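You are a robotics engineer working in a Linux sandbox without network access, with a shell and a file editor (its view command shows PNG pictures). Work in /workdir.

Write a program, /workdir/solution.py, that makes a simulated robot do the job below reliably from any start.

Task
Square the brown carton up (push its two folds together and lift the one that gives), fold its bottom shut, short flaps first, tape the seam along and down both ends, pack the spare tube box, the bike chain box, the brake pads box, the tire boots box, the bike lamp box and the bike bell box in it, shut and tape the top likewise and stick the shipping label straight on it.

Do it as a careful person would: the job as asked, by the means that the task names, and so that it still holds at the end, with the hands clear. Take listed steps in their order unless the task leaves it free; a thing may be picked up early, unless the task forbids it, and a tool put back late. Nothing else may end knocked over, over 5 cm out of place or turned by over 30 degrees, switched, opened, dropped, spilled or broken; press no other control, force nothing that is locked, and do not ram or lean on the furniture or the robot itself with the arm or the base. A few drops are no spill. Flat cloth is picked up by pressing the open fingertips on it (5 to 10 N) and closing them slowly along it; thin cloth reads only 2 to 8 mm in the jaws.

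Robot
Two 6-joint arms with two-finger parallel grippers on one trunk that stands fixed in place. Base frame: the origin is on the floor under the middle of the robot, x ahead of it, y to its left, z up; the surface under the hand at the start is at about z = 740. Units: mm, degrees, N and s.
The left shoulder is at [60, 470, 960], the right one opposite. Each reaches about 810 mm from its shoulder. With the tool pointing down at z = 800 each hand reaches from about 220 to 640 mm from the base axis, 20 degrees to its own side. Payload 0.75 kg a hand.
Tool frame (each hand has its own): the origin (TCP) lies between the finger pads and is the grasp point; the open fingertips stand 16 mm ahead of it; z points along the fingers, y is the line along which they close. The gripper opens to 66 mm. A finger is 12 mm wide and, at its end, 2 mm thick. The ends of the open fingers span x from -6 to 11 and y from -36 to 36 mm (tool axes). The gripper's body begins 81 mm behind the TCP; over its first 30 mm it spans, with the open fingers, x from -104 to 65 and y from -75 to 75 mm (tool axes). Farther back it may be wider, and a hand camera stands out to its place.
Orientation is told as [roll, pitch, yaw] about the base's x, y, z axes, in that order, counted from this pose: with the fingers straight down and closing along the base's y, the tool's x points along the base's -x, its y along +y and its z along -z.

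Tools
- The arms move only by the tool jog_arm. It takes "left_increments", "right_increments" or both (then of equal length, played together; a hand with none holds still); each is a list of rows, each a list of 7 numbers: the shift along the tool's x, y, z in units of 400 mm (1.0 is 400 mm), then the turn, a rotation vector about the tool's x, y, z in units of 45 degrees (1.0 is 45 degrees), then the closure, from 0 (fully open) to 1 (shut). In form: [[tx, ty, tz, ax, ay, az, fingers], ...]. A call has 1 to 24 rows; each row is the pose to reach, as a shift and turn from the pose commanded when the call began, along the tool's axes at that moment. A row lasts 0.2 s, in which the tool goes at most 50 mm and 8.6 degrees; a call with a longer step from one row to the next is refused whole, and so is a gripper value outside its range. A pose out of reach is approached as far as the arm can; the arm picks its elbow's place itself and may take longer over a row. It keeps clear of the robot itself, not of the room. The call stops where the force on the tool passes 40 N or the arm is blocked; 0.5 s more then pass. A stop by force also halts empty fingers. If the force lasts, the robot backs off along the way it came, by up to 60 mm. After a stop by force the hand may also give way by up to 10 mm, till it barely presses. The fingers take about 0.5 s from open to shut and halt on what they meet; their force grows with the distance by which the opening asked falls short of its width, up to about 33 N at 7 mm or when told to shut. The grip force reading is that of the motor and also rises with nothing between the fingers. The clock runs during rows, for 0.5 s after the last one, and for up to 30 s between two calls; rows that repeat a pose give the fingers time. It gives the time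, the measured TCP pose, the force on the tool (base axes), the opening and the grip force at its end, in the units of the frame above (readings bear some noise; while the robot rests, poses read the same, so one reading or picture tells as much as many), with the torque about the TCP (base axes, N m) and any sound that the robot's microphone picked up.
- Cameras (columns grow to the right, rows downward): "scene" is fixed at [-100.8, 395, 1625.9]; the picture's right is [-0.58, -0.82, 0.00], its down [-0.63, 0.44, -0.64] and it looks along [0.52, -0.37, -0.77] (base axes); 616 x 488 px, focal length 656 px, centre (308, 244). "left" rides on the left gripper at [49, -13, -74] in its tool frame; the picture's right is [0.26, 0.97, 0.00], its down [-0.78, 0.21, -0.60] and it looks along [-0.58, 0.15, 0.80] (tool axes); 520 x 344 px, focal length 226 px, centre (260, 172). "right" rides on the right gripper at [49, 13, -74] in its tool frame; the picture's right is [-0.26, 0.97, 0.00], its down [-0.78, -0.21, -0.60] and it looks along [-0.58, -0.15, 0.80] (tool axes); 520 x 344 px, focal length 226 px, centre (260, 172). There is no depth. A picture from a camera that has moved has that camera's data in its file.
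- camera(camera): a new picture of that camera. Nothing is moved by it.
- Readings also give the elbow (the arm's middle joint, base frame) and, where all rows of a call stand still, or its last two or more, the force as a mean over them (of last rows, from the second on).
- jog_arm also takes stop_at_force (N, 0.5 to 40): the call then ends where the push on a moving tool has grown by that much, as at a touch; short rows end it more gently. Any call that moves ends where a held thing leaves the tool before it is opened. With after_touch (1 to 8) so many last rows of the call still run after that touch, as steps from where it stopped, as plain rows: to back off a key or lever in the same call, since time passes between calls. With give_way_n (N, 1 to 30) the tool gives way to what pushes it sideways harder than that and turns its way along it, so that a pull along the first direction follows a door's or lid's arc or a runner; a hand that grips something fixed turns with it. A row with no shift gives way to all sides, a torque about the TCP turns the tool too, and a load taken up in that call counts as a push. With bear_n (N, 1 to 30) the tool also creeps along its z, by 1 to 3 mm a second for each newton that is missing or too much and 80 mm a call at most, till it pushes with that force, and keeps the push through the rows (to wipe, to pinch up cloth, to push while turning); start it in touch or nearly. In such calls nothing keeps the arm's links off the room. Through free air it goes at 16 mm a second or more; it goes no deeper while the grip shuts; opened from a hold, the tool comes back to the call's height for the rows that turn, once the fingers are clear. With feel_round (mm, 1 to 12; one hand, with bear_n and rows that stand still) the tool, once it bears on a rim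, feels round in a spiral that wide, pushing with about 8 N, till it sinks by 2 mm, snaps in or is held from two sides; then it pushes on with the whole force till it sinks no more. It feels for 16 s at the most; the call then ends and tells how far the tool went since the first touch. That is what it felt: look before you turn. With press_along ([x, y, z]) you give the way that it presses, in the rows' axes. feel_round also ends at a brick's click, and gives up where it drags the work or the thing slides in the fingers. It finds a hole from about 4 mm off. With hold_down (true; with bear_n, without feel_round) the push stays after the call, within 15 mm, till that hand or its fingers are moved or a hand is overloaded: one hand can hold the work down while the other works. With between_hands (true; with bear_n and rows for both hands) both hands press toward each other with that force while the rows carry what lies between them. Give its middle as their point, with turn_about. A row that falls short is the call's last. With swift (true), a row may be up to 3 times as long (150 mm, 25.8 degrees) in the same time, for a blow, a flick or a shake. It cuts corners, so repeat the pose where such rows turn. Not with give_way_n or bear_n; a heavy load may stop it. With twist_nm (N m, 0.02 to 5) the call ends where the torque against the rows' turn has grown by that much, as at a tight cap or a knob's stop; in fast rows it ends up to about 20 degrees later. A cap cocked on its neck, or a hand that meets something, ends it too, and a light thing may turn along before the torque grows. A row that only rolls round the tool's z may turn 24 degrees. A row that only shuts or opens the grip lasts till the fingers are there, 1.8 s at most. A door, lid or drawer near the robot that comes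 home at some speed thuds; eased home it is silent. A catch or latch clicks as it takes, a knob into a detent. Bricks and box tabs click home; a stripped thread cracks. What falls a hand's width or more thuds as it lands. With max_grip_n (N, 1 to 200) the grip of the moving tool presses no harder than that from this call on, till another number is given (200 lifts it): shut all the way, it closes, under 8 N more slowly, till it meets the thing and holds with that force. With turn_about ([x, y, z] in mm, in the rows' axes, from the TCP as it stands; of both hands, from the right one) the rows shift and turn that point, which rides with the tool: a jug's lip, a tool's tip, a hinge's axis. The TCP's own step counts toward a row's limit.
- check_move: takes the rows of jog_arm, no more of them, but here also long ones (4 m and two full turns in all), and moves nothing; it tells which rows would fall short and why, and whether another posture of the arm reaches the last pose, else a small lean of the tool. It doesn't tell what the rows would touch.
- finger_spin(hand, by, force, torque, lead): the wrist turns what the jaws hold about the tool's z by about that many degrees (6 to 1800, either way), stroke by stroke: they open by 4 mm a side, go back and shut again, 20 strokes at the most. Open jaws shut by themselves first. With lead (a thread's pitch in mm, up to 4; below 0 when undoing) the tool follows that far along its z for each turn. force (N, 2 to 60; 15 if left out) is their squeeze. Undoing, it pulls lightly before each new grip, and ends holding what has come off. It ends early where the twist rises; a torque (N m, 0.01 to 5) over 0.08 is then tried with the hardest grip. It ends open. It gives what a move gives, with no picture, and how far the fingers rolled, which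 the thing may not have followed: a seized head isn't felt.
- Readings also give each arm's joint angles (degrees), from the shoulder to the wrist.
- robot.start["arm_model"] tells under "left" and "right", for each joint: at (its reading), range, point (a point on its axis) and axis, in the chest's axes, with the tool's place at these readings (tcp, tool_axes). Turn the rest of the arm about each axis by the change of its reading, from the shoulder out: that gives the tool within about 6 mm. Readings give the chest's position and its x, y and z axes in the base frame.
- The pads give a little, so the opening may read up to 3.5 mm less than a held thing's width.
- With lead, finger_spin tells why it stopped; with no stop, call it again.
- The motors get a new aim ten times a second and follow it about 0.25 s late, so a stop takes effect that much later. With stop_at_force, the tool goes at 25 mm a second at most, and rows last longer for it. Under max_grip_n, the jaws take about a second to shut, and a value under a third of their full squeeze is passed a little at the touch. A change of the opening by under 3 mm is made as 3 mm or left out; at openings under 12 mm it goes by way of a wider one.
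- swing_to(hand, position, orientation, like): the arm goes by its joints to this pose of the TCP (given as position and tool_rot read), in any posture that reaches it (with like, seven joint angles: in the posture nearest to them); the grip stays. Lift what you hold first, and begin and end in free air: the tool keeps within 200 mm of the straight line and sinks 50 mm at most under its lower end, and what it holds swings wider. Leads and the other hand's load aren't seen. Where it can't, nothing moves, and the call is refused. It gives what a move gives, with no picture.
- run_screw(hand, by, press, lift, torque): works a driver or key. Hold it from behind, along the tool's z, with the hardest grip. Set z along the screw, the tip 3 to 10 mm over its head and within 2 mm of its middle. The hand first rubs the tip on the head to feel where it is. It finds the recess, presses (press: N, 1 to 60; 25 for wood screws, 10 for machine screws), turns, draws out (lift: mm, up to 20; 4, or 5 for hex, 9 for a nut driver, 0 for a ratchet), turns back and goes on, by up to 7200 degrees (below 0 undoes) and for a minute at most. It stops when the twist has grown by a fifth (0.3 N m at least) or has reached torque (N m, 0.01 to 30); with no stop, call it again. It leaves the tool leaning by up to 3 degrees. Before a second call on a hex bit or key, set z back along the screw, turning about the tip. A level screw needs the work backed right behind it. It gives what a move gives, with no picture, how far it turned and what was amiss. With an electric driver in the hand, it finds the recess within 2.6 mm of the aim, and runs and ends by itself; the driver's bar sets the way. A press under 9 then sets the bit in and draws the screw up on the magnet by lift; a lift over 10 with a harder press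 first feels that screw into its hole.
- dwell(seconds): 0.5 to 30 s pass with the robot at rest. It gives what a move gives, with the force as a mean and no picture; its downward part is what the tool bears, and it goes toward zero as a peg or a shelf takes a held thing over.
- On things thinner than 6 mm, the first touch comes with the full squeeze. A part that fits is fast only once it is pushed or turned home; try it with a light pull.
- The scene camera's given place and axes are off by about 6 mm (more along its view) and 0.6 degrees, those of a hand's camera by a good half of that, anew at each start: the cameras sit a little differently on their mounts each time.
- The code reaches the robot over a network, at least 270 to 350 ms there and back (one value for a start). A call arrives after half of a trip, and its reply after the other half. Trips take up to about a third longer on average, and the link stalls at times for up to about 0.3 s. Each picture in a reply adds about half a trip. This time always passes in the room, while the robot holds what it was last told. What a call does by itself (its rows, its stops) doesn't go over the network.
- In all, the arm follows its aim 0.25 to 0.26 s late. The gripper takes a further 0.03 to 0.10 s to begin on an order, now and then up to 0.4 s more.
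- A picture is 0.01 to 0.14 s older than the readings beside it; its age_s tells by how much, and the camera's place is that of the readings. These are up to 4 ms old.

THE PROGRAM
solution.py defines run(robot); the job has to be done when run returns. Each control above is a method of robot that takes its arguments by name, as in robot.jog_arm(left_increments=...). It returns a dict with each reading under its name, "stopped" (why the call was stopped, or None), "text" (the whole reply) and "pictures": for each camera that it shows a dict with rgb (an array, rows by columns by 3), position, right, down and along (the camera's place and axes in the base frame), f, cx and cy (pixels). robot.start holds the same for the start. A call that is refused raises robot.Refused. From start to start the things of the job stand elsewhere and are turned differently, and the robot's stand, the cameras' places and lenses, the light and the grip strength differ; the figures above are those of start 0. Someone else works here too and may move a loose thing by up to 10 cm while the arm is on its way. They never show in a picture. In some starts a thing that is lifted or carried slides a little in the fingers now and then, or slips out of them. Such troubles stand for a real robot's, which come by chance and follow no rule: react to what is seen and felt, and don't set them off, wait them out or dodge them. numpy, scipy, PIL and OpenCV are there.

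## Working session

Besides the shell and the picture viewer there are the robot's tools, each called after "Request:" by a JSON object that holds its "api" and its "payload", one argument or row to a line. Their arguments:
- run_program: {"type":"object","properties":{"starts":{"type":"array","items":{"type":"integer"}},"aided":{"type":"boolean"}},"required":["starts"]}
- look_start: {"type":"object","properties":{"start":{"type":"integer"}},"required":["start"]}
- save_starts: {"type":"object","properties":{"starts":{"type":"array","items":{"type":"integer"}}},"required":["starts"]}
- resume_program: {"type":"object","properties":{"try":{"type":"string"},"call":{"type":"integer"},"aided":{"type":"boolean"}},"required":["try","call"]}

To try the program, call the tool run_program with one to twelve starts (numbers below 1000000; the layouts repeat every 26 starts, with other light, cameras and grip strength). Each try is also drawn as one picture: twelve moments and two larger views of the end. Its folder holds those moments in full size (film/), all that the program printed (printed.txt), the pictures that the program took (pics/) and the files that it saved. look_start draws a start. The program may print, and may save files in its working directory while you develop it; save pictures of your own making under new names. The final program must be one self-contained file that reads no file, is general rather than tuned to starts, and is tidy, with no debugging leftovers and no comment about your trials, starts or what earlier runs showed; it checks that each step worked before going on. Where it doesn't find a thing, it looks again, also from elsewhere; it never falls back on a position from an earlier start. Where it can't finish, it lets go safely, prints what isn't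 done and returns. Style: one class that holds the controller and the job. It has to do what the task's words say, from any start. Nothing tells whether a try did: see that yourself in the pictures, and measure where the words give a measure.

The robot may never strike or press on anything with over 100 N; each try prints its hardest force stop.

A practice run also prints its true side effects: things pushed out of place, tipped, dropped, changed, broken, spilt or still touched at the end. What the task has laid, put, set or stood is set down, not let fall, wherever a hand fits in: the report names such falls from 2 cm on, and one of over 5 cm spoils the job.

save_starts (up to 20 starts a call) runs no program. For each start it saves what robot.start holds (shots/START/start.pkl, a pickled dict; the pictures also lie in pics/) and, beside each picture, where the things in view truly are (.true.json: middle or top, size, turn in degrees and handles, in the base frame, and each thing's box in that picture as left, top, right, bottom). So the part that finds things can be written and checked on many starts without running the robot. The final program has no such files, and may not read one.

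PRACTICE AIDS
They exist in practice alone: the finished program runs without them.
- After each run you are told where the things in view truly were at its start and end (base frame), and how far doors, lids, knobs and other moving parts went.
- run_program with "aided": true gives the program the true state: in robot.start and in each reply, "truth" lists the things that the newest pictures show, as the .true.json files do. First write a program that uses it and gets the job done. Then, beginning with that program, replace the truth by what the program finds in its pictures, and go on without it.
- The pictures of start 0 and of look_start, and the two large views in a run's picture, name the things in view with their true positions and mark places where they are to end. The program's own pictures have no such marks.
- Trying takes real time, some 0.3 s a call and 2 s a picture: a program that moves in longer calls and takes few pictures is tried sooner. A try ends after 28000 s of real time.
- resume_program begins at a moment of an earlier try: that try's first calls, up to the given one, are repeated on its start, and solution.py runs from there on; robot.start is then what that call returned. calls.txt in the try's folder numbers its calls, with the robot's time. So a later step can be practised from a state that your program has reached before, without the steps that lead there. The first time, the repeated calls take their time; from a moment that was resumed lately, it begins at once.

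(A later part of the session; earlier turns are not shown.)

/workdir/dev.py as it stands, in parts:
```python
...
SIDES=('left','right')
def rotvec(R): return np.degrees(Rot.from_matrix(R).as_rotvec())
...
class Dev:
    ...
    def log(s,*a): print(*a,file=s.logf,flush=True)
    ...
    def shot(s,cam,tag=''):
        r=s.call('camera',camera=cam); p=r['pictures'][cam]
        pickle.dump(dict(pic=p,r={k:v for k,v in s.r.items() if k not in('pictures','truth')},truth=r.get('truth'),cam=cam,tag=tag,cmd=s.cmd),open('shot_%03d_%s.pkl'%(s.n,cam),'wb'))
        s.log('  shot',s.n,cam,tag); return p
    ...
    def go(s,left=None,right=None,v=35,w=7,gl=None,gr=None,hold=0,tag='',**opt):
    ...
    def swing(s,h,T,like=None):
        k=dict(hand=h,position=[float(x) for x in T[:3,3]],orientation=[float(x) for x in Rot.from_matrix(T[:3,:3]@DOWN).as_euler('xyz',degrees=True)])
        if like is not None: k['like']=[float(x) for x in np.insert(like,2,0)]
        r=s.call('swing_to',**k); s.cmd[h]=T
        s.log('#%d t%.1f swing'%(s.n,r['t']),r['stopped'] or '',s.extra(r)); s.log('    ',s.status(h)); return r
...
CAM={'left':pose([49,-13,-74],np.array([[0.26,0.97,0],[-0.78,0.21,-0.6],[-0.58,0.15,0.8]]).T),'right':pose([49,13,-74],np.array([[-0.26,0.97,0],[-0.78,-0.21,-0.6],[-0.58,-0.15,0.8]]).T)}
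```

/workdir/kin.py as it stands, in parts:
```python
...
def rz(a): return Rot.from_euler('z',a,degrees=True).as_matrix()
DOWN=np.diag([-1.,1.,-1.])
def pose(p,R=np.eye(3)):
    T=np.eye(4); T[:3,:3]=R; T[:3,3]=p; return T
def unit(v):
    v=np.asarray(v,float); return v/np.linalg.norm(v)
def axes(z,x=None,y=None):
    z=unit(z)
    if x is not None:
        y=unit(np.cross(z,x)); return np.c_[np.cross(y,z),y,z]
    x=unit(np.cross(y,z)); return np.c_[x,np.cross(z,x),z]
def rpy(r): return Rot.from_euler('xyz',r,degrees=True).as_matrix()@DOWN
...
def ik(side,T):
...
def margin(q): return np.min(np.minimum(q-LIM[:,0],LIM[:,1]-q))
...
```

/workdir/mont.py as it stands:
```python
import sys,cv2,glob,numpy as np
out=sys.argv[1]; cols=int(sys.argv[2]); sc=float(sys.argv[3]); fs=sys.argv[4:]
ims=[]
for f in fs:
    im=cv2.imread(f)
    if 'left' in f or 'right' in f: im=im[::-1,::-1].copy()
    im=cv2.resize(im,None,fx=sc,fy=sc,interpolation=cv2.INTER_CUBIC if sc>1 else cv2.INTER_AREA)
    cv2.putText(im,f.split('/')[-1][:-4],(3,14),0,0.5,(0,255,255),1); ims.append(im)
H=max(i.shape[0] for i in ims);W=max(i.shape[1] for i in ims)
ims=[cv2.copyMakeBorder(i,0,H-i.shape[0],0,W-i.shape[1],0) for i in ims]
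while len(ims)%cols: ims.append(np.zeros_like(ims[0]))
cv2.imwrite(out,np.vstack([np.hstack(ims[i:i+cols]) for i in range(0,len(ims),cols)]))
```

View /workdir/v/a.png

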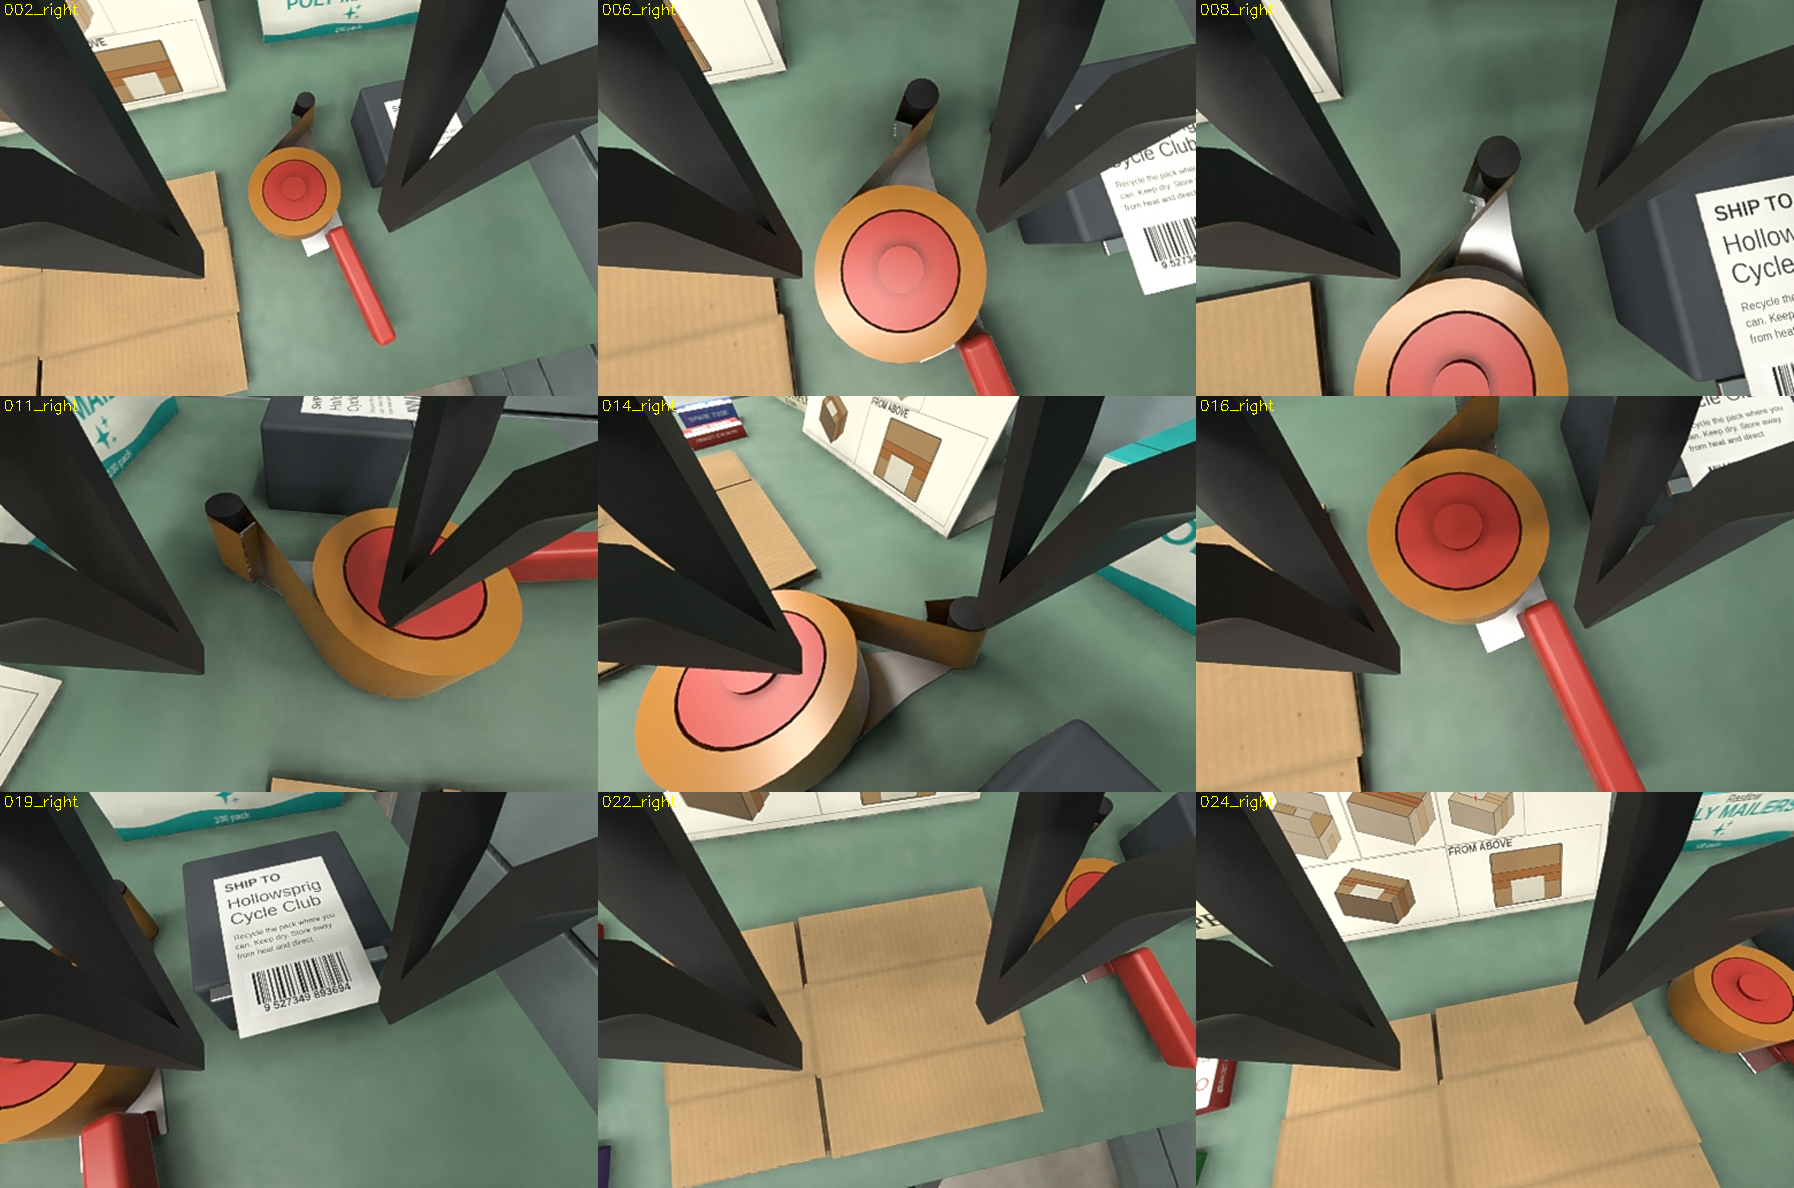

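```bash
cd /workdir; R=runs/005_start21; python3 - <<'E'
import cv2,numpy as np,pickle,glob
from kin import *
R='runs/005_start21/'
def L(n): return pickle.load(open(R+'shot_%03d_right.pkl'%n,'rb'))
cr=[]
for n,(x,y) in ((5,(270,95)),(7,(260,150)),(9,(205,120)),(11,(305,205))):
    im=L(n)['pic']['rgb'][::-1,::-1,::-1]
    c=im[y-50:y+50,x-45:x+45].astype(float); c=(255*(c/255)**0.55).astype(np.uint8)
    cr.append(cv2.resize(c,None,fx=5,fy=5,interpolation=cv2.INTER_CUBIC))
ov=[]
for n in (2,18,20):
    p=L(n)['pic']; im=p['rgb'][:,:,::-1].copy()
    def pr(P):
        d=np.array(P,float)-p['position']; return np.c_[d@p['right'],d@p['down']]/(d@p['along'])[:,None]*p['f']+[p['cx'],p['cy']]
    for poly in ([[274,150,746],[536,150,746],[536,-240,752],[274,-240,752]],[[433,-538,815],[547,-538,815],[547,-462,815],[433,-462,815]]):
        cv2.polylines(im,[pr(poly).astype(np.int32)],True,(255,0,255),1)
    ov.append(cv2.resize(im[::-1,::-1],(600,397)))
cv2.imwrite('v/a.png',np.vstack([np.hstack(cr),np.hstack(ov)]))
E
```

```text
(no output)
```

View /workdir/v/a.png

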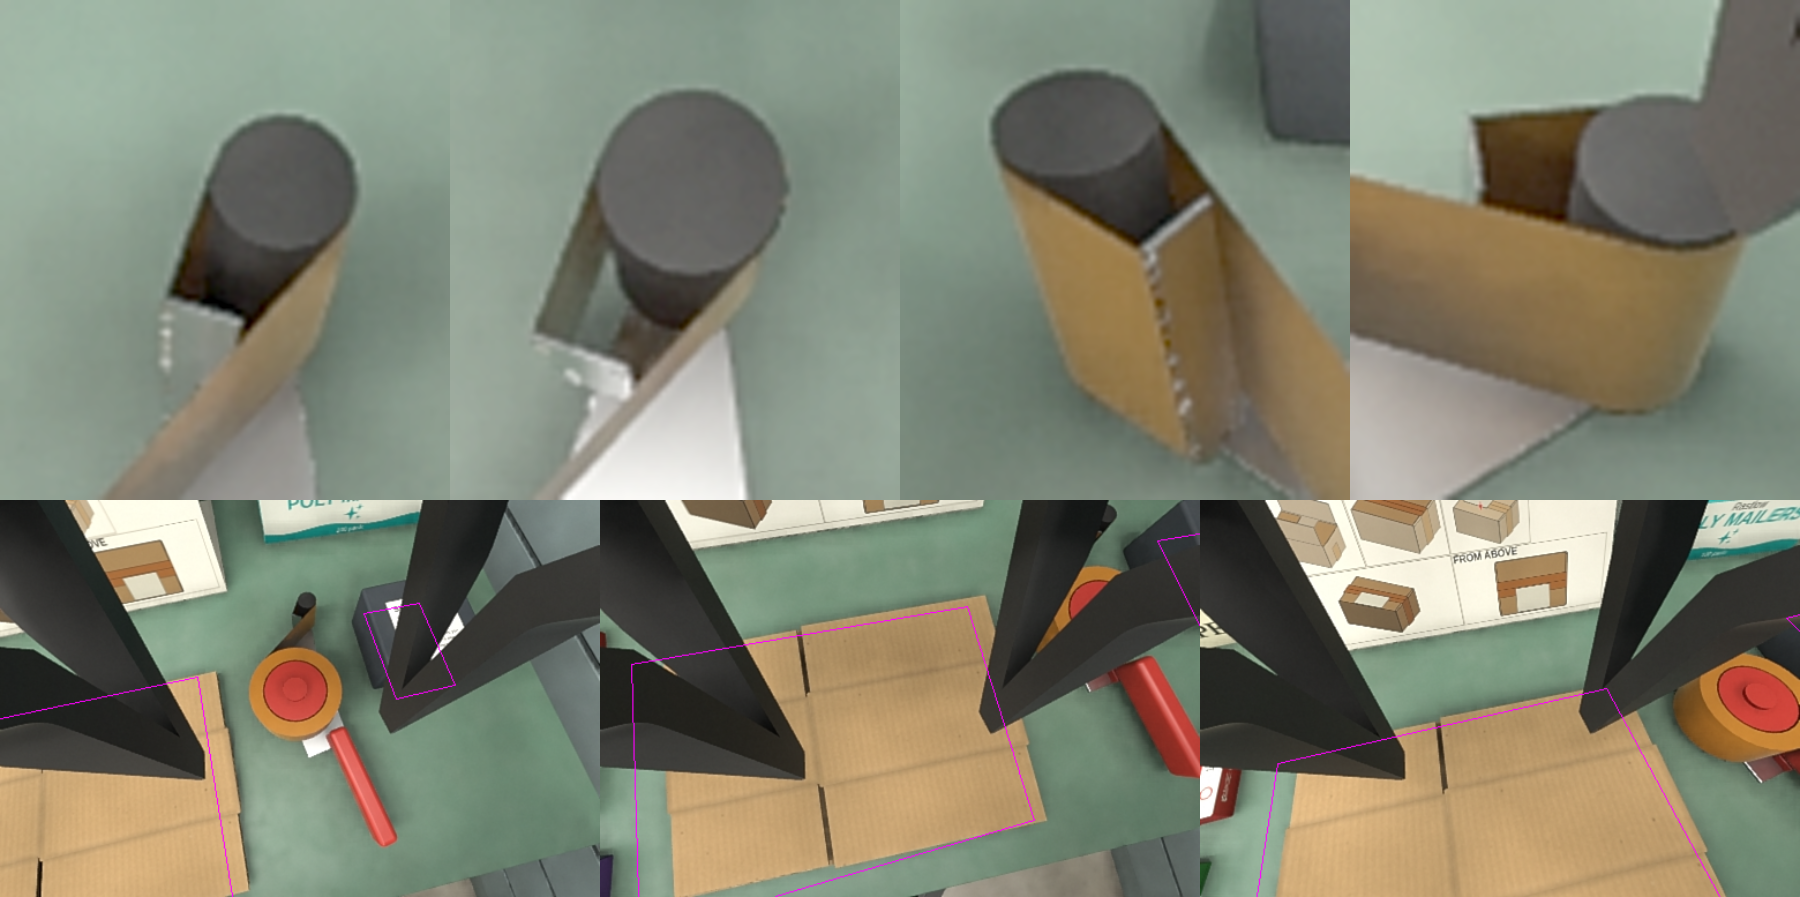

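```bash
cd /workdir; cat > e_cal.py <<'E'
from dev import *
def poses(side,n,seed,c):
    rng=np.random.default_rng(seed); s=1 if side=='right' else -1; out=[]
    while len(out)<n:
        cam=np.array([rng.uniform(230,560),s*rng.uniform(-300,60),rng.uniform(950,1120)])
        a=unit(np.array(c)+rng.normal(0,30,3)*[1,1,0]-cam)
        Rc=axes(a,x=[np.cos(t:=rng.uniform(0,6.28)),np.sin(t),0])
        T=pose(cam,Rc)@np.linalg.inv(CAM[side]); u,_,vt=np.linalg.svd(T[:3,:3]); T[:3,:3]=u@vt
        q=ik(side,T)
        if not q or T[2,3]<870 or T[2,2]>-0.1: continue
        q=q[0]
        if margin(q)<6 or q[2]<25 or abs(q[3])>100 or abs(q[5])>150: continue
        out.append((T,q))
    o=[out.pop(0)]
    while out:
        i=np.argmin([np.abs(x[1]-o[-1][1]).max() for x in out]); o.append(out.pop(i))
    return o
def run(robot):
    d=Dev(robot); c=np.array(d.truth['brown carton']['centre'])+[0,-80,0]
    home={'left':pose([330,400,1050],DOWN),'right':pose([330,-400,1050],DOWN)}
    d.go(**home); d.shot('scene')
    for h in SIDES:
        for T,q in poses(h,22,1,c):
            try: d.swing(h,T,q)
            except robot.Refused as e: d.log('refused',e); continue
            d.shot(h,'cal')
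        d.swing(h,home[h],ik(h,home[h])[0])
    TL=pose([400,40,1000],axes([0,-1,0],x=[0,0,-1])); d.swing('left',TL,ik('left',TL)[0])
    d.go(gr=1,hold=3)
    T=pose([330,-10,1130],axes([0.3,0.6,-0.75],x=[0,-1,0])); d.swing('right',T,ik('right',T)[0]); d.shot('right','grip')
    for k in range(4):
        d.go(left=TL@pose([0,0,0],rz([0,45,90,90][k])),gl=[0,0,0,1][k],hold=3); d.shot('right','grip'); d.shot('scene')
E
cat > solution.py <<'E'
import sys; sys.path.insert(0,'/workdir')
from e_cal import run
E
python3 -c "
from e_cal import *
for h in SIDES:
    print(np.array([q for T,q in poses(h,22,1,[405,-45,742])]).round()[::3])
print(ik('left',pose([400,40,1000],axes([0,-1,0],x=[0,0,-1]))), ik('right',pose([330,-10,1130],axes([0.3,0.6,-0.75],x=[0,-1,0]))))
"
```

```text
[[  63.   24.  107.  -78.   31.  -43.]
 [  75.   27.   93.  -88.   38. -107.]
 [  46.   40.   60.   -0.   73. -110.]
 [  58.   -1.  118.  -14.   46.  -33.]
 [  15.    5.  128.   90.   78.   14.]
 [  38.   24.   74.   50.   93.   21.]
 [  53.   21.   99.   33.   38.   56.]
 [  16.    6.  106.   64.   43.  136.]]
[[  66.   17.  121.  -91.   39.  -51.]
 [  75.    9.   99.  -50.   71.  -69.]
 [  39.   37.   66.    0.   85.  -85.]
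 [  42.    8.   92.   -1.   88.  -39.]
 [  64.   48.   47.   -9.  101.    6.]
 [  36.   25.  107.   79.   54.   28.]
 [  31.   47.   38.   34.   83.  136.]
 [  27.   12.   86.    6.   62. -135.]]
[array([  34.1,   26.7,  105.4,  114.4,   65.4, -137.5]), array([ 34.1,  26.7, 105.4, -65.6, -65.4,  42.5])] [array([ 58.3,   8.3,  75.9,   4.2,  54.2, -40.1]), array([  58.3,    8.3,   75.9, -175.8,  -54.2,  139.9])]
```

Request:
{"api": "run_program", "payload": {
  "starts": [21,22,23],
  "aided": true
}}

```text
start 21: the program ran to its end; ended at 127 s after 108 calls; force stops 0; side effects: none; picture: runs/006_start21/film.png
truly, at the start (base frame, mm): brown carton middle [405.0, 35.0, 742.0], turned -90.0 degrees; spare tube box middle [535.0, 345.0, 760.0], turned -4.0 degrees; brown carton inside top [360.0, 35.0, 823.0], turned -90.0 degrees; bike chain box middle [525.0, 240.0, 752.0], turned 3.0 degrees; brake pads box middle [410.0, 350.0, 751.0], turned 5.0 degrees; tire boots box middle [405.0, 245.0, 751.0], turned -6.0 degrees; bike lamp box middle [305.0, 345.0, 757.0], turned -86.0 degrees; bike bell box middle [305.0, 240.0, 759.0], turned -95.0 degrees; shipping label middle [490.0, -500.0, 815.0], turned -90.0 degrees; brown carton back bottom flap middle [314.0, -125.0, 751.0], turned to 0.0 degrees (shut 90.0, open 0.0); brown carton back wall middle [405.0, -125.0, 751.0], turned to 178.0 degrees (shut 90.0, open 0.0); brown carton front bottom flap middle [314.0, 35.0, 742.0], turned to 0.0 degrees (shut 90.0, open 0.0); brown carton left bottom flap middle [318.0, 70.0, 748.0], turned to 0.0 degrees (shut 90.0, open 0.0); brown carton back top flap middle [496.0, -125.0, 751.0], turned to 0.0 degrees (shut 90.0, open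 0.0); brown carton left wall middle [405.0, 70.0, 748.0], turned to 2.0 degrees (shut 90.0, open 0.0); brown carton front top flap middle [496.0, 35.0, 742.0], turned to 0.0 degrees (shut 90.0, open 0.0)
truly, at the end (base frame, mm): brown carton middle [405.0, 35.0, 742.0], turned -90.0 degrees; spare tube box middle [535.0, 345.0, 760.0], turned -4.0 degrees; brown carton inside top [360.0, 35.0, 823.0], turned -90.0 degrees; bike chain box middle [525.0, 240.0, 752.0], turned 3.0 degrees; brake pads box middle [410.0, 350.0, 751.0], turned 5.0 degrees; tire boots box middle [405.0, 245.0, 751.0], turned -6.0 degrees; bike lamp box middle [305.0, 345.0, 757.0], turned -86.0 degrees; bike bell box middle [305.0, 240.0, 759.0], turned -95.0 degrees; shipping label middle [490.0, -500.0, 815.0], turned -90.0 degrees; brown carton left wall middle [405.0, 70.0, 748.0], turned to 2.0 degrees (shut 90.0, open 0.0); brown carton left top flap middle [492.0, 70.0, 748.0], turned to 0.0 degrees (shut 90.0, open 0.0); brown carton left bottom flap middle [318.0, 70.0, 748.0], turned to 0.0 degrees (shut 90.0, open 0.0); brown carton front top flap middle [496.0, 35.0, 742.0], turned to 0.0 degrees (shut 90.0, open 0.0); brown carton front bottom flap middle [314.0, 35.0, 742.0], turned to 0.0 degrees (shut 90.0, open 0.0); brown carton back wall middle [405.0, -125.0, 751.0], turned to 178.0 degrees (shut 90.0, open 0.0); brown carton back top flap middle [496.0, -125.0, 751.0], turned to 0.0 degrees (shut 90.0, open 0.0)
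truly, parts that move: brown carton back bottom flap turns from 90 (shut) to 0 (open) degrees: 0 at the start, 0 to 0 on the way, 0 at the end; brown carton back wall turns from 90 (shut) to 0 (open) degrees: 178 at the start, 178 to 178 on the way, 178 at the end; brown carton front bottom flap turns from 90 (shut) to 0 (open) degrees: 0 at the start, 0 to 0 on the way, 0 at the end; brown carton left bottom flap turns from 90 (shut) to 0 (open) degrees: 0 at the start, 0 to 0 on the way, 0 at the end; brown carton back top flap turns from 90 (shut) to 0 (open) degrees: 0 at the start, 0 to 0 on the way, 0 at the end; brown carton left wall turns from 90 (shut) to 0 (open) degrees: 2 at the start, 2 to 2 on the way, 2 at the end; brown carton front top flap turns from 90 (shut) to 0 (open) degrees: 0 at the start, 0 to 0 on the way, 0 at the end; brown carton left top flap turns from 90 (shut) to 0 (open) degrees: 0 at the start, 0 to 0 on the way, 0 at the end

start 22: the program ran to its end; ended at 132 s after 108 calls; force stops 0; side effects: none; picture: runs/006_start22/film.png
truly, at the start (base frame, mm): brown carton middle [405.0, 35.0, 742.0], turned -90.0 degrees; spare tube box middle [535.0, 345.0, 760.0], turned -4.0 degrees; brown carton inside top [360.0, 35.0, 823.0], turned -90.0 degrees; bike chain box middle [525.0, 240.0, 752.0], turned 3.0 degrees; brake pads box middle [410.0, 350.0, 751.0], turned 5.0 degrees; tire boots box middle [405.0, 245.0, 751.0], turned -6.0 degrees; bike lamp box middle [305.0, 345.0, 757.0], turned -86.0 degrees; bike bell box middle [305.0, 240.0, 759.0], turned -95.0 degrees; shipping label middle [490.0, -500.0, 815.0], turned -90.0 degrees; brown carton back bottom flap middle [314.0, -125.0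, 751.0], turned to 0.0 degrees (shut 90.0, open 0.0); brown carton front bottom flap middle [314.0, 35.0, 742.0], turned to 0.0 degrees (shut 90.0, open 0.0); brown carton back wall middle [405.0, -125.0, 751.0], turned to 178.0 degrees (shut 90.0, open 0.0); brown carton left bottom flap middle [318.0, 70.0, 748.0], turned to 0.0 degrees (shut 90.0, open 0.0); brown carton left wall middle [405.0, 70.0, 748.0], turned to 2.0 degrees (shut 90.0, open 0.0); brown carton back top flap middle [496.0, -125.0, 751.0], turned to 0.0 degrees (shut 90.0, open 0.0); brown carton left top flap middle [492.0, 70.0, 748.0], turned to 0.0 degrees (shut 90.0, open 0.0)
truly, at the end (base frame, mm): brown carton middle [405.0, 35.0, 742.0], turned -90.0 degrees; spare tube box middle [535.0, 345.0, 760.0], turned -4.0 degrees; brown carton inside top [360.0, 35.0, 823.0], turned -90.0 degrees; bike chain box middle [525.0, 240.0, 752.0], turned 3.0 degrees; brake pads box middle [410.0, 350.0, 751.0], turned 5.0 degrees; tire boots box middle [405.0, 245.0, 751.0], turned -6.0 degrees; bike lamp box middle [305.0, 345.0, 757.0], turned -86.0 degrees; bike bell box middle [305.0, 240.0, 759.0], turned -95.0 degrees; shipping label middle [490.0, -500.0, 815.0], turned -90.0 degrees; brown carton left wall middle [405.0, 70.0, 748.0], turned to 2.0 degrees (shut 90.0, open 0.0); brown carton left bottom flap middle [318.0, 70.0, 748.0], turned to 0.0 degrees (shut 90.0, open 0.0); brown carton left top flap middle [492.0, 70.0, 748.0], turned to 0.0 degrees (shut 90.0, open 0.0); brown carton front bottom flap middle [314.0, 35.0, 742.0], turned to 0.0 degrees (shut 90.0, open 0.0); brown carton front top flap middle [496.0, 35.0, 742.0], turned to 0.0 degrees (shut 90.0, open 0.0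); brown carton back wall middle [405.0, -125.0, 751.0], turned to 178.0 degrees (shut 90.0, open 0.0); brown carton back bottom flap middle [314.0, -125.0, 751.0], turned to 0.0 degrees (shut 90.0, open 0.0)
truly, parts that move: brown carton back bottom flap turns from 90 (shut) to 0 (open) degrees: 0 at the start, 0 to 0 on the way, 0 at the end; brown carton front bottom flap turns from 90 (shut) to 0 (open) degrees: 0 at the start, 0 to 0 on the way, 0 at the end; brown carton back wall turns from 90 (shut) to 0 (open) degrees: 178 at the start, 178 to 178 on the way, 178 at the end; brown carton left bottom flap turns from 90 (shut) to 0 (open) degrees: 0 at the start, 0 to 0 on the way, 0 at the end; brown carton left wall turns from 90 (shut) to 0 (open) degrees: 2 at the start, 2 to 2 on the way, 2 at the end; brown carton back top flap turns from 90 (shut) to 0 (open) degrees: 0 at the start, 0 to 0 on the way, 0 at the end; brown carton left top flap turns from 90 (shut) to 0 (open) degrees: 0 at the start, 0 to 0 on the way, 0 at the end; brown carton front top flap turns from 90 (shut) to 0 (open) degrees: 0 at the start, 0 to 0 on the way, 0 at the end

start 23: the program ran to its end; ended at 133 s after 108 calls; force stops 0; side effects: none; picture: runs/006_start23/film.png
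truly, at the start (base frame, mm): brown carton middle [405.0, 35.0, 742.0], turned -90.0 degrees; spare tube box middle [535.0, 345.0, 760.0], turned -4.0 degrees; brown carton inside top [360.0, 35.0, 823.0], turned -90.0 degrees; bike chain box middle [525.0, 240.0, 752.0], turned 3.0 degrees; brake pads box middle [410.0, 350.0, 751.0], turned 5.0 degrees; tire boots box middle [405.0, 245.0, 751.0], turned -6.0 degrees; bike lamp box middle [305.0, 345.0, 757.0], turned -86.0 degrees; bike bell box middle [305.0, 240.0, 759.0], turned -95.0 degrees; shipping label middle [490.0, -500.0, 815.0], turned -90.0 degrees; brown carton back bottom flap middle [314.0, -125.0, 751.0], turned to 0.0 degrees (shut 90.0, open 0.0); brown carton front bottom flap middle [314.0, 35.0, 742.0], turned to 0.0 degrees (shut 90.0, open 0.0); brown carton left bottom flap middle [318.0, 70.0, 748.0], turned to 0.0 degrees (shut 90.0, open 0.0); brown carton back wall middle [405.0, -125.0, 751.0], turned to 178.0 degrees (shut 90.0, open 0.0); brown carton left wall middle [405.0, 70.0, 748.0], turned to 2.0 degrees (shut 90.0, open 0.0); brown carton back top flap middle [496.0, -125.0, 751.0], turned to 0.0 degrees (shut 90.0, open 0.0); brown carton left top flap middle [492.0, 70.0, 748.0], turned to 0.0 degrees (shut 90.0, open 0.0)
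truly, at the end (base frame, mm): brown carton middle [405.0, 35.0, 742.0], turned -90.0 degrees; spare tube box middle [535.0, 345.0, 760.0], turned -4.0 degrees; brown carton inside top [360.0, 35.0, 823.0], turned -90.0 degrees; bike chain box middle [525.0, 240.0, 752.0], turned 3.0 degrees; brake pads box middle [410.0, 350.0, 751.0], turned 5.0 degrees; tire boots box middle [405.0, 245.0, 751.0], turned -6.0 degrees; bike lamp box middle [305.0, 345.0, 757.0], turned -86.0 degrees; bike bell box middle [305.0, 240.0, 759.0], turned -95.0 degrees; shipping label middle [490.0, -500.0, 815.0], turned -90.0 degrees; brown carton left wall middle [405.0, 70.0, 748.0], turned to 2.0 degrees (shut 90.0, open 0.0); brown carton left bottom flap middle [318.0, 70.0, 748.0], turned to 0.0 degrees (shut 90.0, open 0.0); brown carton left top flap middle [492.0, 70.0, 748.0], turned to 0.0 degrees (shut 90.0, open 0.0); brown carton front bottom flap middle [314.0, 35.0, 742.0], turned to 0.0 degrees (shut 90.0, open 0.0); brown carton front top flap middle [496.0, 35.0, 742.0], turned to 0.0 degrees (shut 90.0, open 0.0); brown carton back wall middle [405.0, -125.0, 751.0], turned to 178.0 degrees (shut 90.0, open 0.0); brown carton back bottom flap middle [314.0, -125.0, 751.0], turned to 0.0 degrees (shut 90.0, open 0.0)
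truly, parts that move: brown carton back bottom flap turns from 90 (shut) to 0 (open) degrees: 0 at the start, 0 to 0 on the way, 0 at the end; brown carton front bottom flap turns from 90 (shut) to 0 (open) degrees: 0 at the start, 0 to 0 on the way, 0 at the end; brown carton left bottom flap turns from 90 (shut) to 0 (open) degrees: 0 at the start, 0 to 0 on the way, 0 at the end; brown carton back wall turns from 90 (shut) to 0 (open) degrees: 178 at the start, 178 to 178 on the way, 178 at the end; brown carton left wall turns from 90 (shut) to 0 (open) degrees: 2 at the start, 2 to 2 on the way, 2 at the end; brown carton back top flap turns from 90 (shut) to 0 (open) degrees: 0 at the start, 0 to 0 on the way, 0 at the end; brown carton left top flap turns from 90 (shut) to 0 (open) degrees: 0 at the start, 0 to 0 on the way, 0 at the end; brown carton front top flap turns from 90 (shut) to 0 (open) degrees: 0 at the start, 0 to 0 on the way, 0 at the end
```

```bash
cd /workdir; R=runs/006_start21; grep -c refused $R/log.txt; grep -A1 swing $R/log.txt | grep -v '^--' | grep -v swing | head -12; python3 mont.py v/a.png 3 1.15 $(ls $R/pics/*right.png | tail -n 4) $(ls $R/pics/*left.png | sed -n '3p;12p')
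```

```text
0
     l p[382.  61. 874.] e[-0.8  4.2 -5.8] r[0.6 0.6 0.8] F[-1.8  3.7  4. ] T[ 1.3 -0.4  2.2] gap 66.1 gf 0 q[ 63  25 108 -77  32 -43]
     l p[ 308.   92. 1013.] e[  2.7   0.2 -10.2] r[0.9 0.7 0.6] F[ 2.4 -8.5 -0.3] T[ 0.6 -0.6  2.8] gap 66.1 gf 0 q[ 68  -5 125 -85  26 -83]
     l p[340.   9. 976.] e[-1.   4.1 -8.8] r[0.8 0.6 0.2] F[-3.3  8.3 -0.9] T[-1.1  0.6 -2.7] gap 66.1 gf 0 q[  69   15  104  -69   31 -104]
     l p[331. -56. 953.] e[ -1.5   3.8 -10.8] r[ 1.   0.8 -0. ] F[-2.3  8.4  0.8] T[-0.6  2.2 -2. ] gap 66.1 gf 0 q[  75   28   94  -88   38 -106]
     l p[329.  -4. 869.] e[-2.  -0.6 -2.8] r[0.1 0.  0. ] F[0.5 0.  2.3] T[-1.7  0.3 -2.1] gap 66.1 gf 0 q[  72   30   95  -56   39 -145]
     l p[365.  25. 964.] e[-2.6  1.  -9.4] r[ 1.2  0.6 -0.7] F[-3.9  8.9 -2. ] T[-1.4 -1.3 -2. ] gap 66.1 gf 0 q[ 69  31  73 -40  71 -91]
     l p[449.  75. 893.] e[-2.1  3.5 -8.3] r[1.  0.7 0.1] F[-9.5  9.6 -1. ] T[-1.2 -2.3  0.2] gap 66.1 gf 0 q[  46   40   61    0   73 -110]
     l p[504. 228. 964.] e[  2.5   2.3 -17.2] r[1.1 1.5 0.3] F[12.  -4.2 -0.1] T[-0.3 -2.9  0.4] gap 66.1 gf 0 q[  22   26   73   16   75 -126]
     l p[302.  53. 974.] e[-0.3 -0.1 -4.3] r[ 0.2  0.6 -0. ] F[ 1.5 -0.6  2. ] T[-2.4  1.  -1.6] gap 66.1 gf 0 q[ 77  30  75 -46  88 -42]
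     l p[292. 166. 930.] e[-0.7  0.9 -8.6] r[ 1.8  0.7 -0.2] F[ 4.5 -8.2 -1.2] T[ 2.7  1.1 -0.1] gap 66.1 gf 0 q[ 58   0 118 -14  47 -34]
     l p[288.  81. 912.] e[-4.   3.6 -7.2] r[ 0.8  0.2 -0.5] F[-6.2  5.7  0. ] T[-0.1 -2.7  1.2] gap 66.1 gf 0 q[ 46  14 108  44  48   1]
     l p[264. 191. 949.] e[ 0.5  0.3 -7.5] r[1.  0.7 0.1] F[ 7.6 -4.1 -1.9] T[ 0.8 -2.3  1.3] gap 66.1 gf 0 q[ 30  -1 125  51  63 -33]
```

View /workdir/v/a.png

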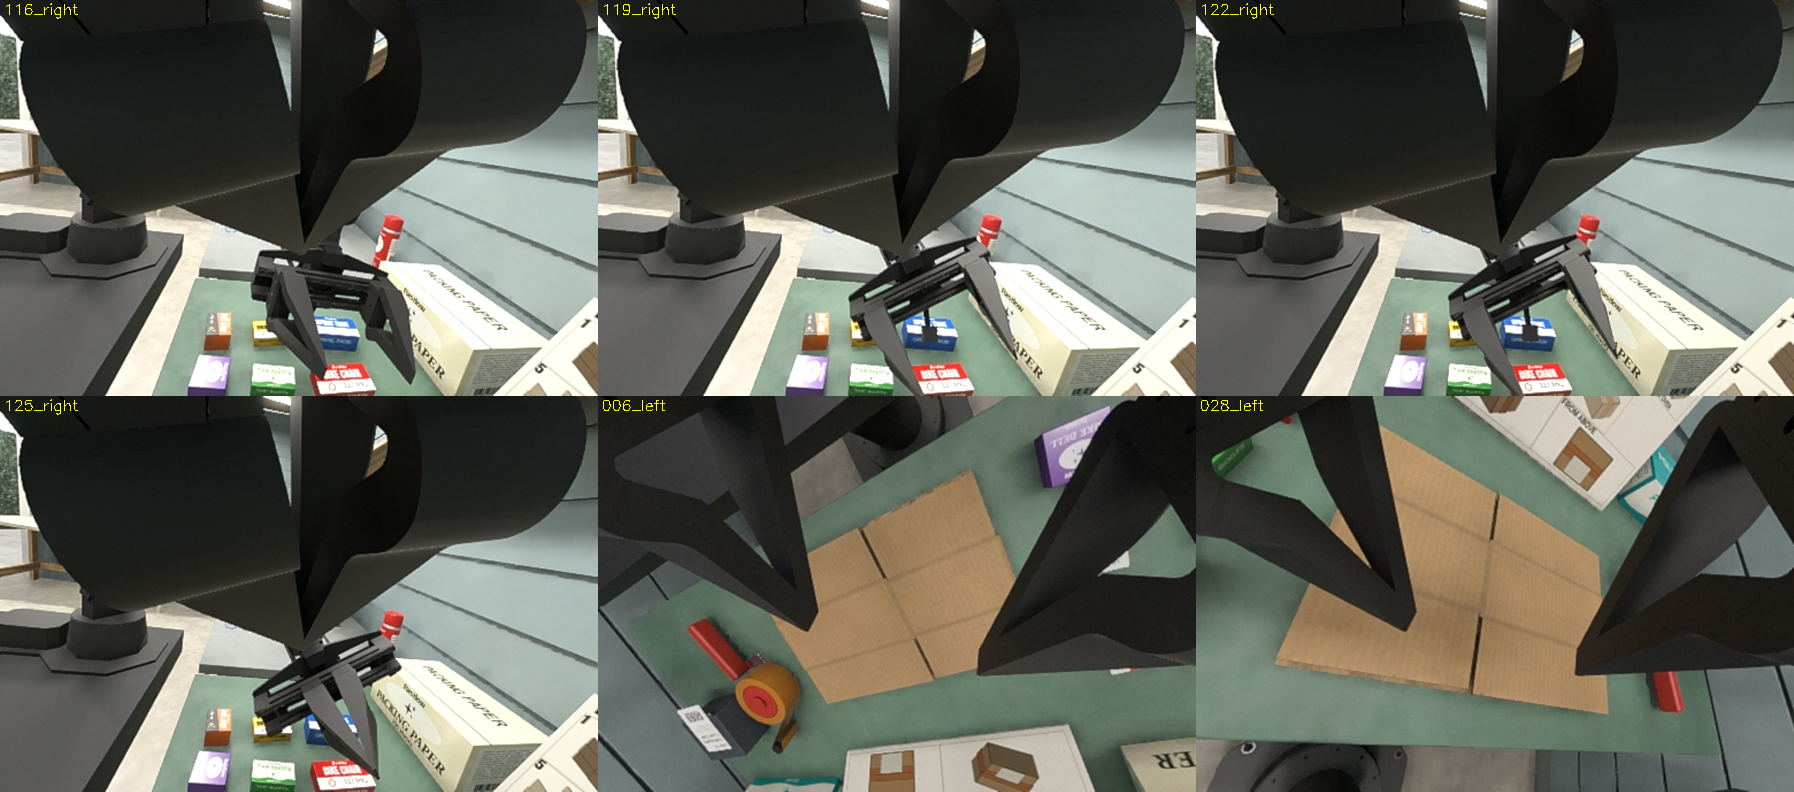

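```bash
cd /workdir; cat > calfit.py <<'E'
import cv2,numpy as np,pickle,glob,sys
from kin import *
from dev import rotvec
from scipy.optimize import least_squares
from scipy.ndimage import map_coordinates,gaussian_filter
def campose(p): return pose(p['position'],np.array([p['right'],p['down'],p['along']]).T)
def proj(p,T,P):
    d=(P-T[:3,3])@T[:3,:3]; return d[:,:2]/d[:,2:]*p['f']+[p['cx']-.5,p['cy']-.5]
def delta(x): return pose(x[:3],Rot.from_rotvec(x[3:6],degrees=True).as_matrix())
def flat_edges(g):
    # g: y_left flap side, y_left wall, y_right flap side, y_right wall, long half, short half, slot l, slot r
    zl=lambda y: 747+(150-y)*5.6/160
    E=[]
    for s in (1,-1):
        X=lambda v:405+s*v
        E.append(([X(g[4]),-12,752.5],[X(g[4]),-236,752.5],[s,0,0]))
        E.append(([X(55),g[2],752.5],[X(128),g[2],752.5],[0,-1,0]))
        E.append(([X(g[4]),146,743],[X(g[4]),0,743],[s,0,0]))
        E.append(([X(55),g[0],746],[X(124),g[0],746],[0,1,0]))
    E.append(([358,g[3],751],[452,g[3],751],[0,-1,0])); E.append(([358,g[1],746],[452,g[1],746],[0,1,0]))
    P=[];D=[];N=[]
    for a,b,n in E:
        a=np.array(a,float);b=np.array(b,float);k=16
        P+=list(a+(b-a)*np.linspace(.03,.97,k)[:,None]);D+=[unit(b-a)]*k;N+=[n]*k
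    return np.array(P),np.array(D),np.array(N,float)
def feat(p):
    im=gaussian_filter(p['rgb'].astype(float),(0.7,0.7,0)); s=im.sum(2)+10
    return (im[...,0]-im[...,1])/s, s
def fit(p,T,g,Rs=(25,12,5,3)):
    f,s=feat(p); dark=cv2.dilate(((s<210)).astype(np.uint8),np.ones((5,5)))
    dark=cv2.dilate(cv2.morphologyEx((s<200).astype(np.uint8),cv2.MORPH_OPEN,np.ones((7,7))),np.ones((7,7)))
    P,D,N=flat_edges(g)
    for R in Rs:
        u=proj(p,T,P); t=proj(p,T,P+D)-u; t/=np.linalg.norm(t,axis=1)[:,None]; n=np.c_[-t[:,1],t[:,0]]
        n*=np.sign(((proj(p,T,P+N)-u)*n).sum(1))[:,None]
        o=np.arange(-R,R+.1,.5); Q=u[:,None]+o[None,:,None]*n[:,None]
        S=lambda im,Q:map_coordinates(im,[Q[...,1],Q[...,0]],order=1,mode='constant',cval=np.nan)
        gr=S(f,Q-n[:,None])-S(f,Q+n[:,None]); gr[~(S(dark.astype(float),Q)<.01)]=0; gr=np.nan_to_num(gr)
        i=gr.argmax(1); ok=(gr.max(1)>0.03)&(i>0)&(i<len(o)-1); i=np.clip(i,1,len(o)-2); k=np.arange(len(i))
        a,b,c=gr[k,i-1],gr[k,i],gr[k,i+1]; ok&=(a>0)&(c>0); off=o[i]+.25*(a-c)/np.minimum(a-2*b+c,-1e-9)
        m=u+off[:,None]*n
        res=lambda x:np.r_[((proj(p,T@delta(x),P[ok])-m[ok])*n[ok]).sum(1),x[:3]/20,x[3:]/5]
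        r=least_squares(res,np.zeros(6),loss='cauchy',f_scale=R/6); T=T@delta(r.x)
    J=r.jac; sd=np.sqrt(np.diag(np.linalg.inv(J.T@J)))*.4
    return T,ok,m,n,np.sqrt(np.mean(np.minimum(r.fun[:-6]**2,4))),sd
if __name__=='__main__':
    g=np.array([148,151,-238,-241,131.,127])
    out={}
    for st in (21,22,23):
      for h in ('left','right'):
        L=[]
        for f in sorted(glob.glob(f'runs/006_start{st}/shot_*_{h}.pkl')):
            S=pickle.load(open(f,'rb'))
            if S['tag']!='cal': continue
            p=S['pic'];T0=campose(p);u,_,vt=np.linalg.svd(T0[:3,:3]);T0[:3,:3]=u@vt
            T,ok,m,n,rms,sd=fit(p,T0,g)
            A=pose(S['r'][h+'_position'],rpy(S['r'][h+'_tool_rot'])); At=T@np.linalg.inv(T0)@A
            q=np.delete(S['r'][h+'_joint angles'],2)
            if st==21: print(h[0],ok.sum(),'%.2f'%rms,'sd',sd[:3].max().round(1),'tcp',At[:3,3]-A[:3,3],'rot base',rotvec(At[:3,:3]@A[:3,:3].T),'tool',rotvec(A[:3,:3].T@At[:3,:3]),q.round())
            L.append(dict(p={k:v for k,v in p.items() if k!='rgb'},T0=T0,A=A,At=At,q=q,ok=ok,m=m,n=n,rms=rms,sd=sd,F=S['r'][h+'_wrist_force'],Tq=S['r'][h+'_ft_torque'],cmd=S['cmd'][h],f=f))
        out[st,h]=L
    pickle.dump(out,open('cal.pkl','wb'))
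E
python3 calfit.py
```

```text
l 79 0.70 sd 1.7 tcp [10.1 14.4 -3. ] rot base [-2.9  2.8  6.2] tool [ 2.8 -0.3 -6.9] [ 63.  25. 108. -77.  32. -43.]
l 102 0.31 sd 1.7 tcp [ 9.9 17.3 -8.3] rot base [-4.1  2.9  5.1] tool [ 2.   0.1 -6.9] [ 68.  -5. 125. -85.  26. -83.]
l 103 0.40 sd 1.4 tcp [11.3 16.3 -3.4] rot base [-3.3  3.4  5.1] tool [ 1.2 -1.4 -6.7] [  69.   15.  104.  -69.   31. -104.]
l 105 0.65 sd 1.5 tcp [12.1 17.7 -0.6] rot base [-4.   3.1  5. ] tool [ 1.5 -1.8 -6.7] [  75.   28.   94.  -88.   38. -106.]
l 57 0.11 sd 1.3 tcp [ 6.8 11.6 -7.2] rot base [-0.7  1.9  5.7] tool [ 0.4 -3.2 -5.1] [  72.   30.   95.  -56.   39. -145.]
l 96 0.49 sd 1.9 tcp [-5.8 13.1 -8. ] rot base [-2.5  0.8  4.9] tool [ 1.3 -1.1 -5.3] [ 69.  31.  73. -40.  71. -91.]
l 80 0.46 sd 0.8 tcp [-0.5  8.  -3. ] rot base [-2.   3.3  4.3] tool [-0.3 -3.4 -4.7] [  46.   40.   61.   -0.   73. -110.]
l 106 0.35 sd 1.5 tcp [ 2.  -1.8 -4.5] rot base [-2.1  4.2  3.9] tool [-0.1 -3.6 -5. ] [  22.   26.   73.   16.   75. -126.]
l 123 0.42 sd 1.3 tcp [ 2.4 14.1 -7.4] rot base [-2.9  1.9  5.1] tool [ 3.6 -1.4 -4.8] [ 77.  30.  75. -46.  88. -42.]
l 151 0.44 sd 0.8 tcp [ 0.2  3.7 -5.3] rot base [-1.7  3.4  5.6] tool [ 2.5 -0.3 -6.3] [ 58.   0. 118. -14.  47. -34.]
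l 102 0.57 sd 1.0 tcp [7.1 3.9 4.2] rot base [-2.  5.  4.] tool [ 3.5  1.  -5.6] [ 46.  14. 108.  44.  48.   1.]
l 119 0.34 sd 0.9 tcp [ 7.6 -2.3  2.9] rot base [-2.1  4.6  3.8] tool [ 3.7 -1.  -5. ] [ 30.  -1. 125.  51.  63. -33.]
l 145 0.33 sd 1.3 tcp [15.9  4.8  5.2] rot base [-3.2  4.3  2.2] tool [ 3.3  2.2 -4.3] [ 15.   5. 128.  89.  77.  13.]
l 133 0.30 sd 1.4 tcp [9.5 2.8 5.7] rot base [-2.7  4.   2.6] tool [ 2.1  3.  -4.1] [ 11.   5. 116.  71.  79.  46.]
l 77 0.16 sd 1.6 tcp [10.6 -0.5  7.8] rot base [-0.7  5.1  2.1] tool [ 1.9  2.6 -4.5] [34. 30. 78. 65. 79. 42.]
l 90 0.21 sd 2.0 tcp [ 6.9 -2.6  6.5] rot base [-0.   4.3  2.6] tool [ 2.8  1.8 -3.8] [38. 26. 75. 50. 93. 21.]
l 139 0.29 sd 1.4 tcp [1.  3.8 2.9] rot base [-0.4  3.1  2.7] tool [ 3.3 -0.5 -2.5] [ 32.  42.  41.  25. 118. -26.]
l 128 0.41 sd 0.6 tcp [2.5 2.1 4.7] rot base [0.  3.3 4.5] tool [ 4.3 -0.2 -3.7] [ 53.  44.  56.   2.  97. -28.]
l 92 0.64 sd 0.8 tcp [5.1 9.3 0.3] rot base [-2.5  4.2  4.2] tool [ 1.9  2.4 -5.7] [53. 23. 99. 33. 38. 55.]
l 102 0.34 sd 1.7 tcp [8.7 3.6 6.6] rot base [-0.2  5.2  3.7] tool [-0.6  3.4 -5.3] [56. 38. 51. 24. 77. 82.]
l 145 0.44 sd 1.2 tcp [ 3.4 10.   6.5] rot base [-1.7  4.2  2.3] tool [-0.9  2.8 -4.1] [ 36.  45.  48.  49.  75. 107.]
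l 128 0.30 sd 1.4 tcp [3.6 2.3 0.3] rot base [-4.   3.7  2.7] tool [-1.9  1.  -5.7] [ 16.   8. 106.  64.  43. 135.]
r 97 0.69 sd 0.6 tcp [  7.2 -15.1 -12.7] rot base [-1.5  2.4 -1.8] tool [-2.1 -2.5  0.4] [ 66.  17. 122. -91.  39. -50.]
r 63 0.52 sd 1.9 tcp [  4.8   5.4 -13.2] rot base [-3.   2.7 -1. ] tool [-3.9 -0.2 -1.6] [ 72.  20. 116. -68.  50. -17.]
r 109 0.35 sd 0.8 tcp [ 2.2 -1.1 -9.5] rot base [1.7 1.9 0.3] tool [-0.6 -2.5  0.6] [ 45.   9. 114. -23.  38. -66.]
r 107 0.54 sd 1.4 tcp [  4.1  -8.2 -16.5] rot base [-1.   4.4  0.5] tool [-1.6 -4.1 -1.4] [ 75.   9. 100. -50.  70. -69.]
r 101 0.73 sd 1.3 tcp [  0.9  -2.8 -18.1] rot base [-1.9  4.7  0.1] tool [-1.6 -3.7 -3. ] [ 75.  38.  64. -51.  91. -84.]
r 115 0.37 sd 0.7 tcp [  4.4 -10.2 -12.2] rot base [0.1 3.1 0.6] tool [ 2.  -2.4  0.4] [  65.   19.   94.  -42.   42. -126.]
r 86 0.64 sd 1.0 tcp [-4.4  1.1 -5.6] rot base [4.4 1.8 1. ] tool [ 1.  -4.4 -1.7] [ 39.  38.  67.  -0.  85. -85.]
r 148 0.30 sd 0.7 tcp [ 0.7  5.6 -6.4] rot base [4.4 1.4 1.1] tool [-1.5 -4.2 -1.6] [ 31.  16.  90.   5.  79. -59.]
r 65 0.84 sd 3.4 tcp [130.4 -17.9 -38.7] rot base [ 3.9 27.2  0.5] tool [-26.2  -8.3   0.1] [ 36.  12.  83.   8.  92. -64.]
r 150 0.28 sd 0.8 tcp [-0.1  3.6 -9.1] rot base [4.2 2.7 1.5] tool [-3.1 -3.6 -2.4] [ 41.  10.  92.  -1.  88. -40.]
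r 65 0.61 sd 1.9 tcp [ -8.4  11.  -48.6] rot base [ 2.6 -8.4 -0.3] tool [ 2.7 -7.8 -3.1] [ 37.  -2. 120.  26.  61. -12.]
r 97 0.59 sd 1.4 tcp [ 5.6  2.  -1.5] rot base [2.6 3.2 0.7] tool [-3.9  1.2 -0.8] [54. 20. 93.  7. 67. 17.]
r 92 0.51 sd 1.0 tcp [-2.6  3.6 -9. ] rot base [1.5 3.7 1.3] tool [-3.4  0.4 -2.4] [ 64.  48.  48.  -8. 100.   6.]
r 45 0.73 sd 2.9 tcp [ 23.3 -59.6  -7.7] rot base [ 5.5  5.5 -0.9] tool [-3.1  7.1 -0.3] [31. 57. 46. 48. 99. 52.]
r 129 0.25 sd 0.9 tcp [ 4.8 -2.4  1.5] rot base [ 6.  -1.7 -1.1] tool [-5.   1.1 -3.7] [20. 31. 75. 54. 96. 34.]
r 42 0.89 sd 1.5 tcp [ 78.8 -38.9   5.9] rot base [ 1.7 15.3 -3.2] tool [ 1.6  7.1 13.9] [ 36.  27. 107.  79.  54.  28.]
r 85 0.38 sd 0.9 tcp [-2.  -0.1 -2.5] rot base [3.5 0.9 1.4] tool [-1.2  3.1 -2.2] [48. 50. 43. 20. 90. 92.]
r 73 0.57 sd 1.2 tcp [ 3.8  4.  -1.8] rot base [2.5 1.3 1.5] tool [ 2.   2.2 -1.1] [ 43.  46.  55.  25.  69. 130.]
r 143 0.47 sd 1.0 tcp [-2.9 -4.1  3.3] rot base [ 4.3 -0.9  1.4] tool [ 1.3  3.8 -2.2] [ 30.  48.  39.  34.  83. 136.]
r 98 0.77 sd 1.6 tcp [ 46.   13.4 -34.1] rot base [0.2 7.6 0.2] tool [ 2.4 -3.8  6.1] [ 10.  20.  99.  65.  59. 119.]
r 137 0.40 sd 0.6 tcp [-1.3  3.2 -5.5] rot base [5.6 1.5 1.2] tool [-1.8 -4.5 -3.3] [ 31.  40.  57.  10. 104. -54.]
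r 112 0.26 sd 1.1 tcp [-3.2  3.1 -5.7] rot base [3.3 0.5 1.3] tool [ 3.  -1.8 -0.3] [  28.   13.   86.    6.   62. -135.]
```

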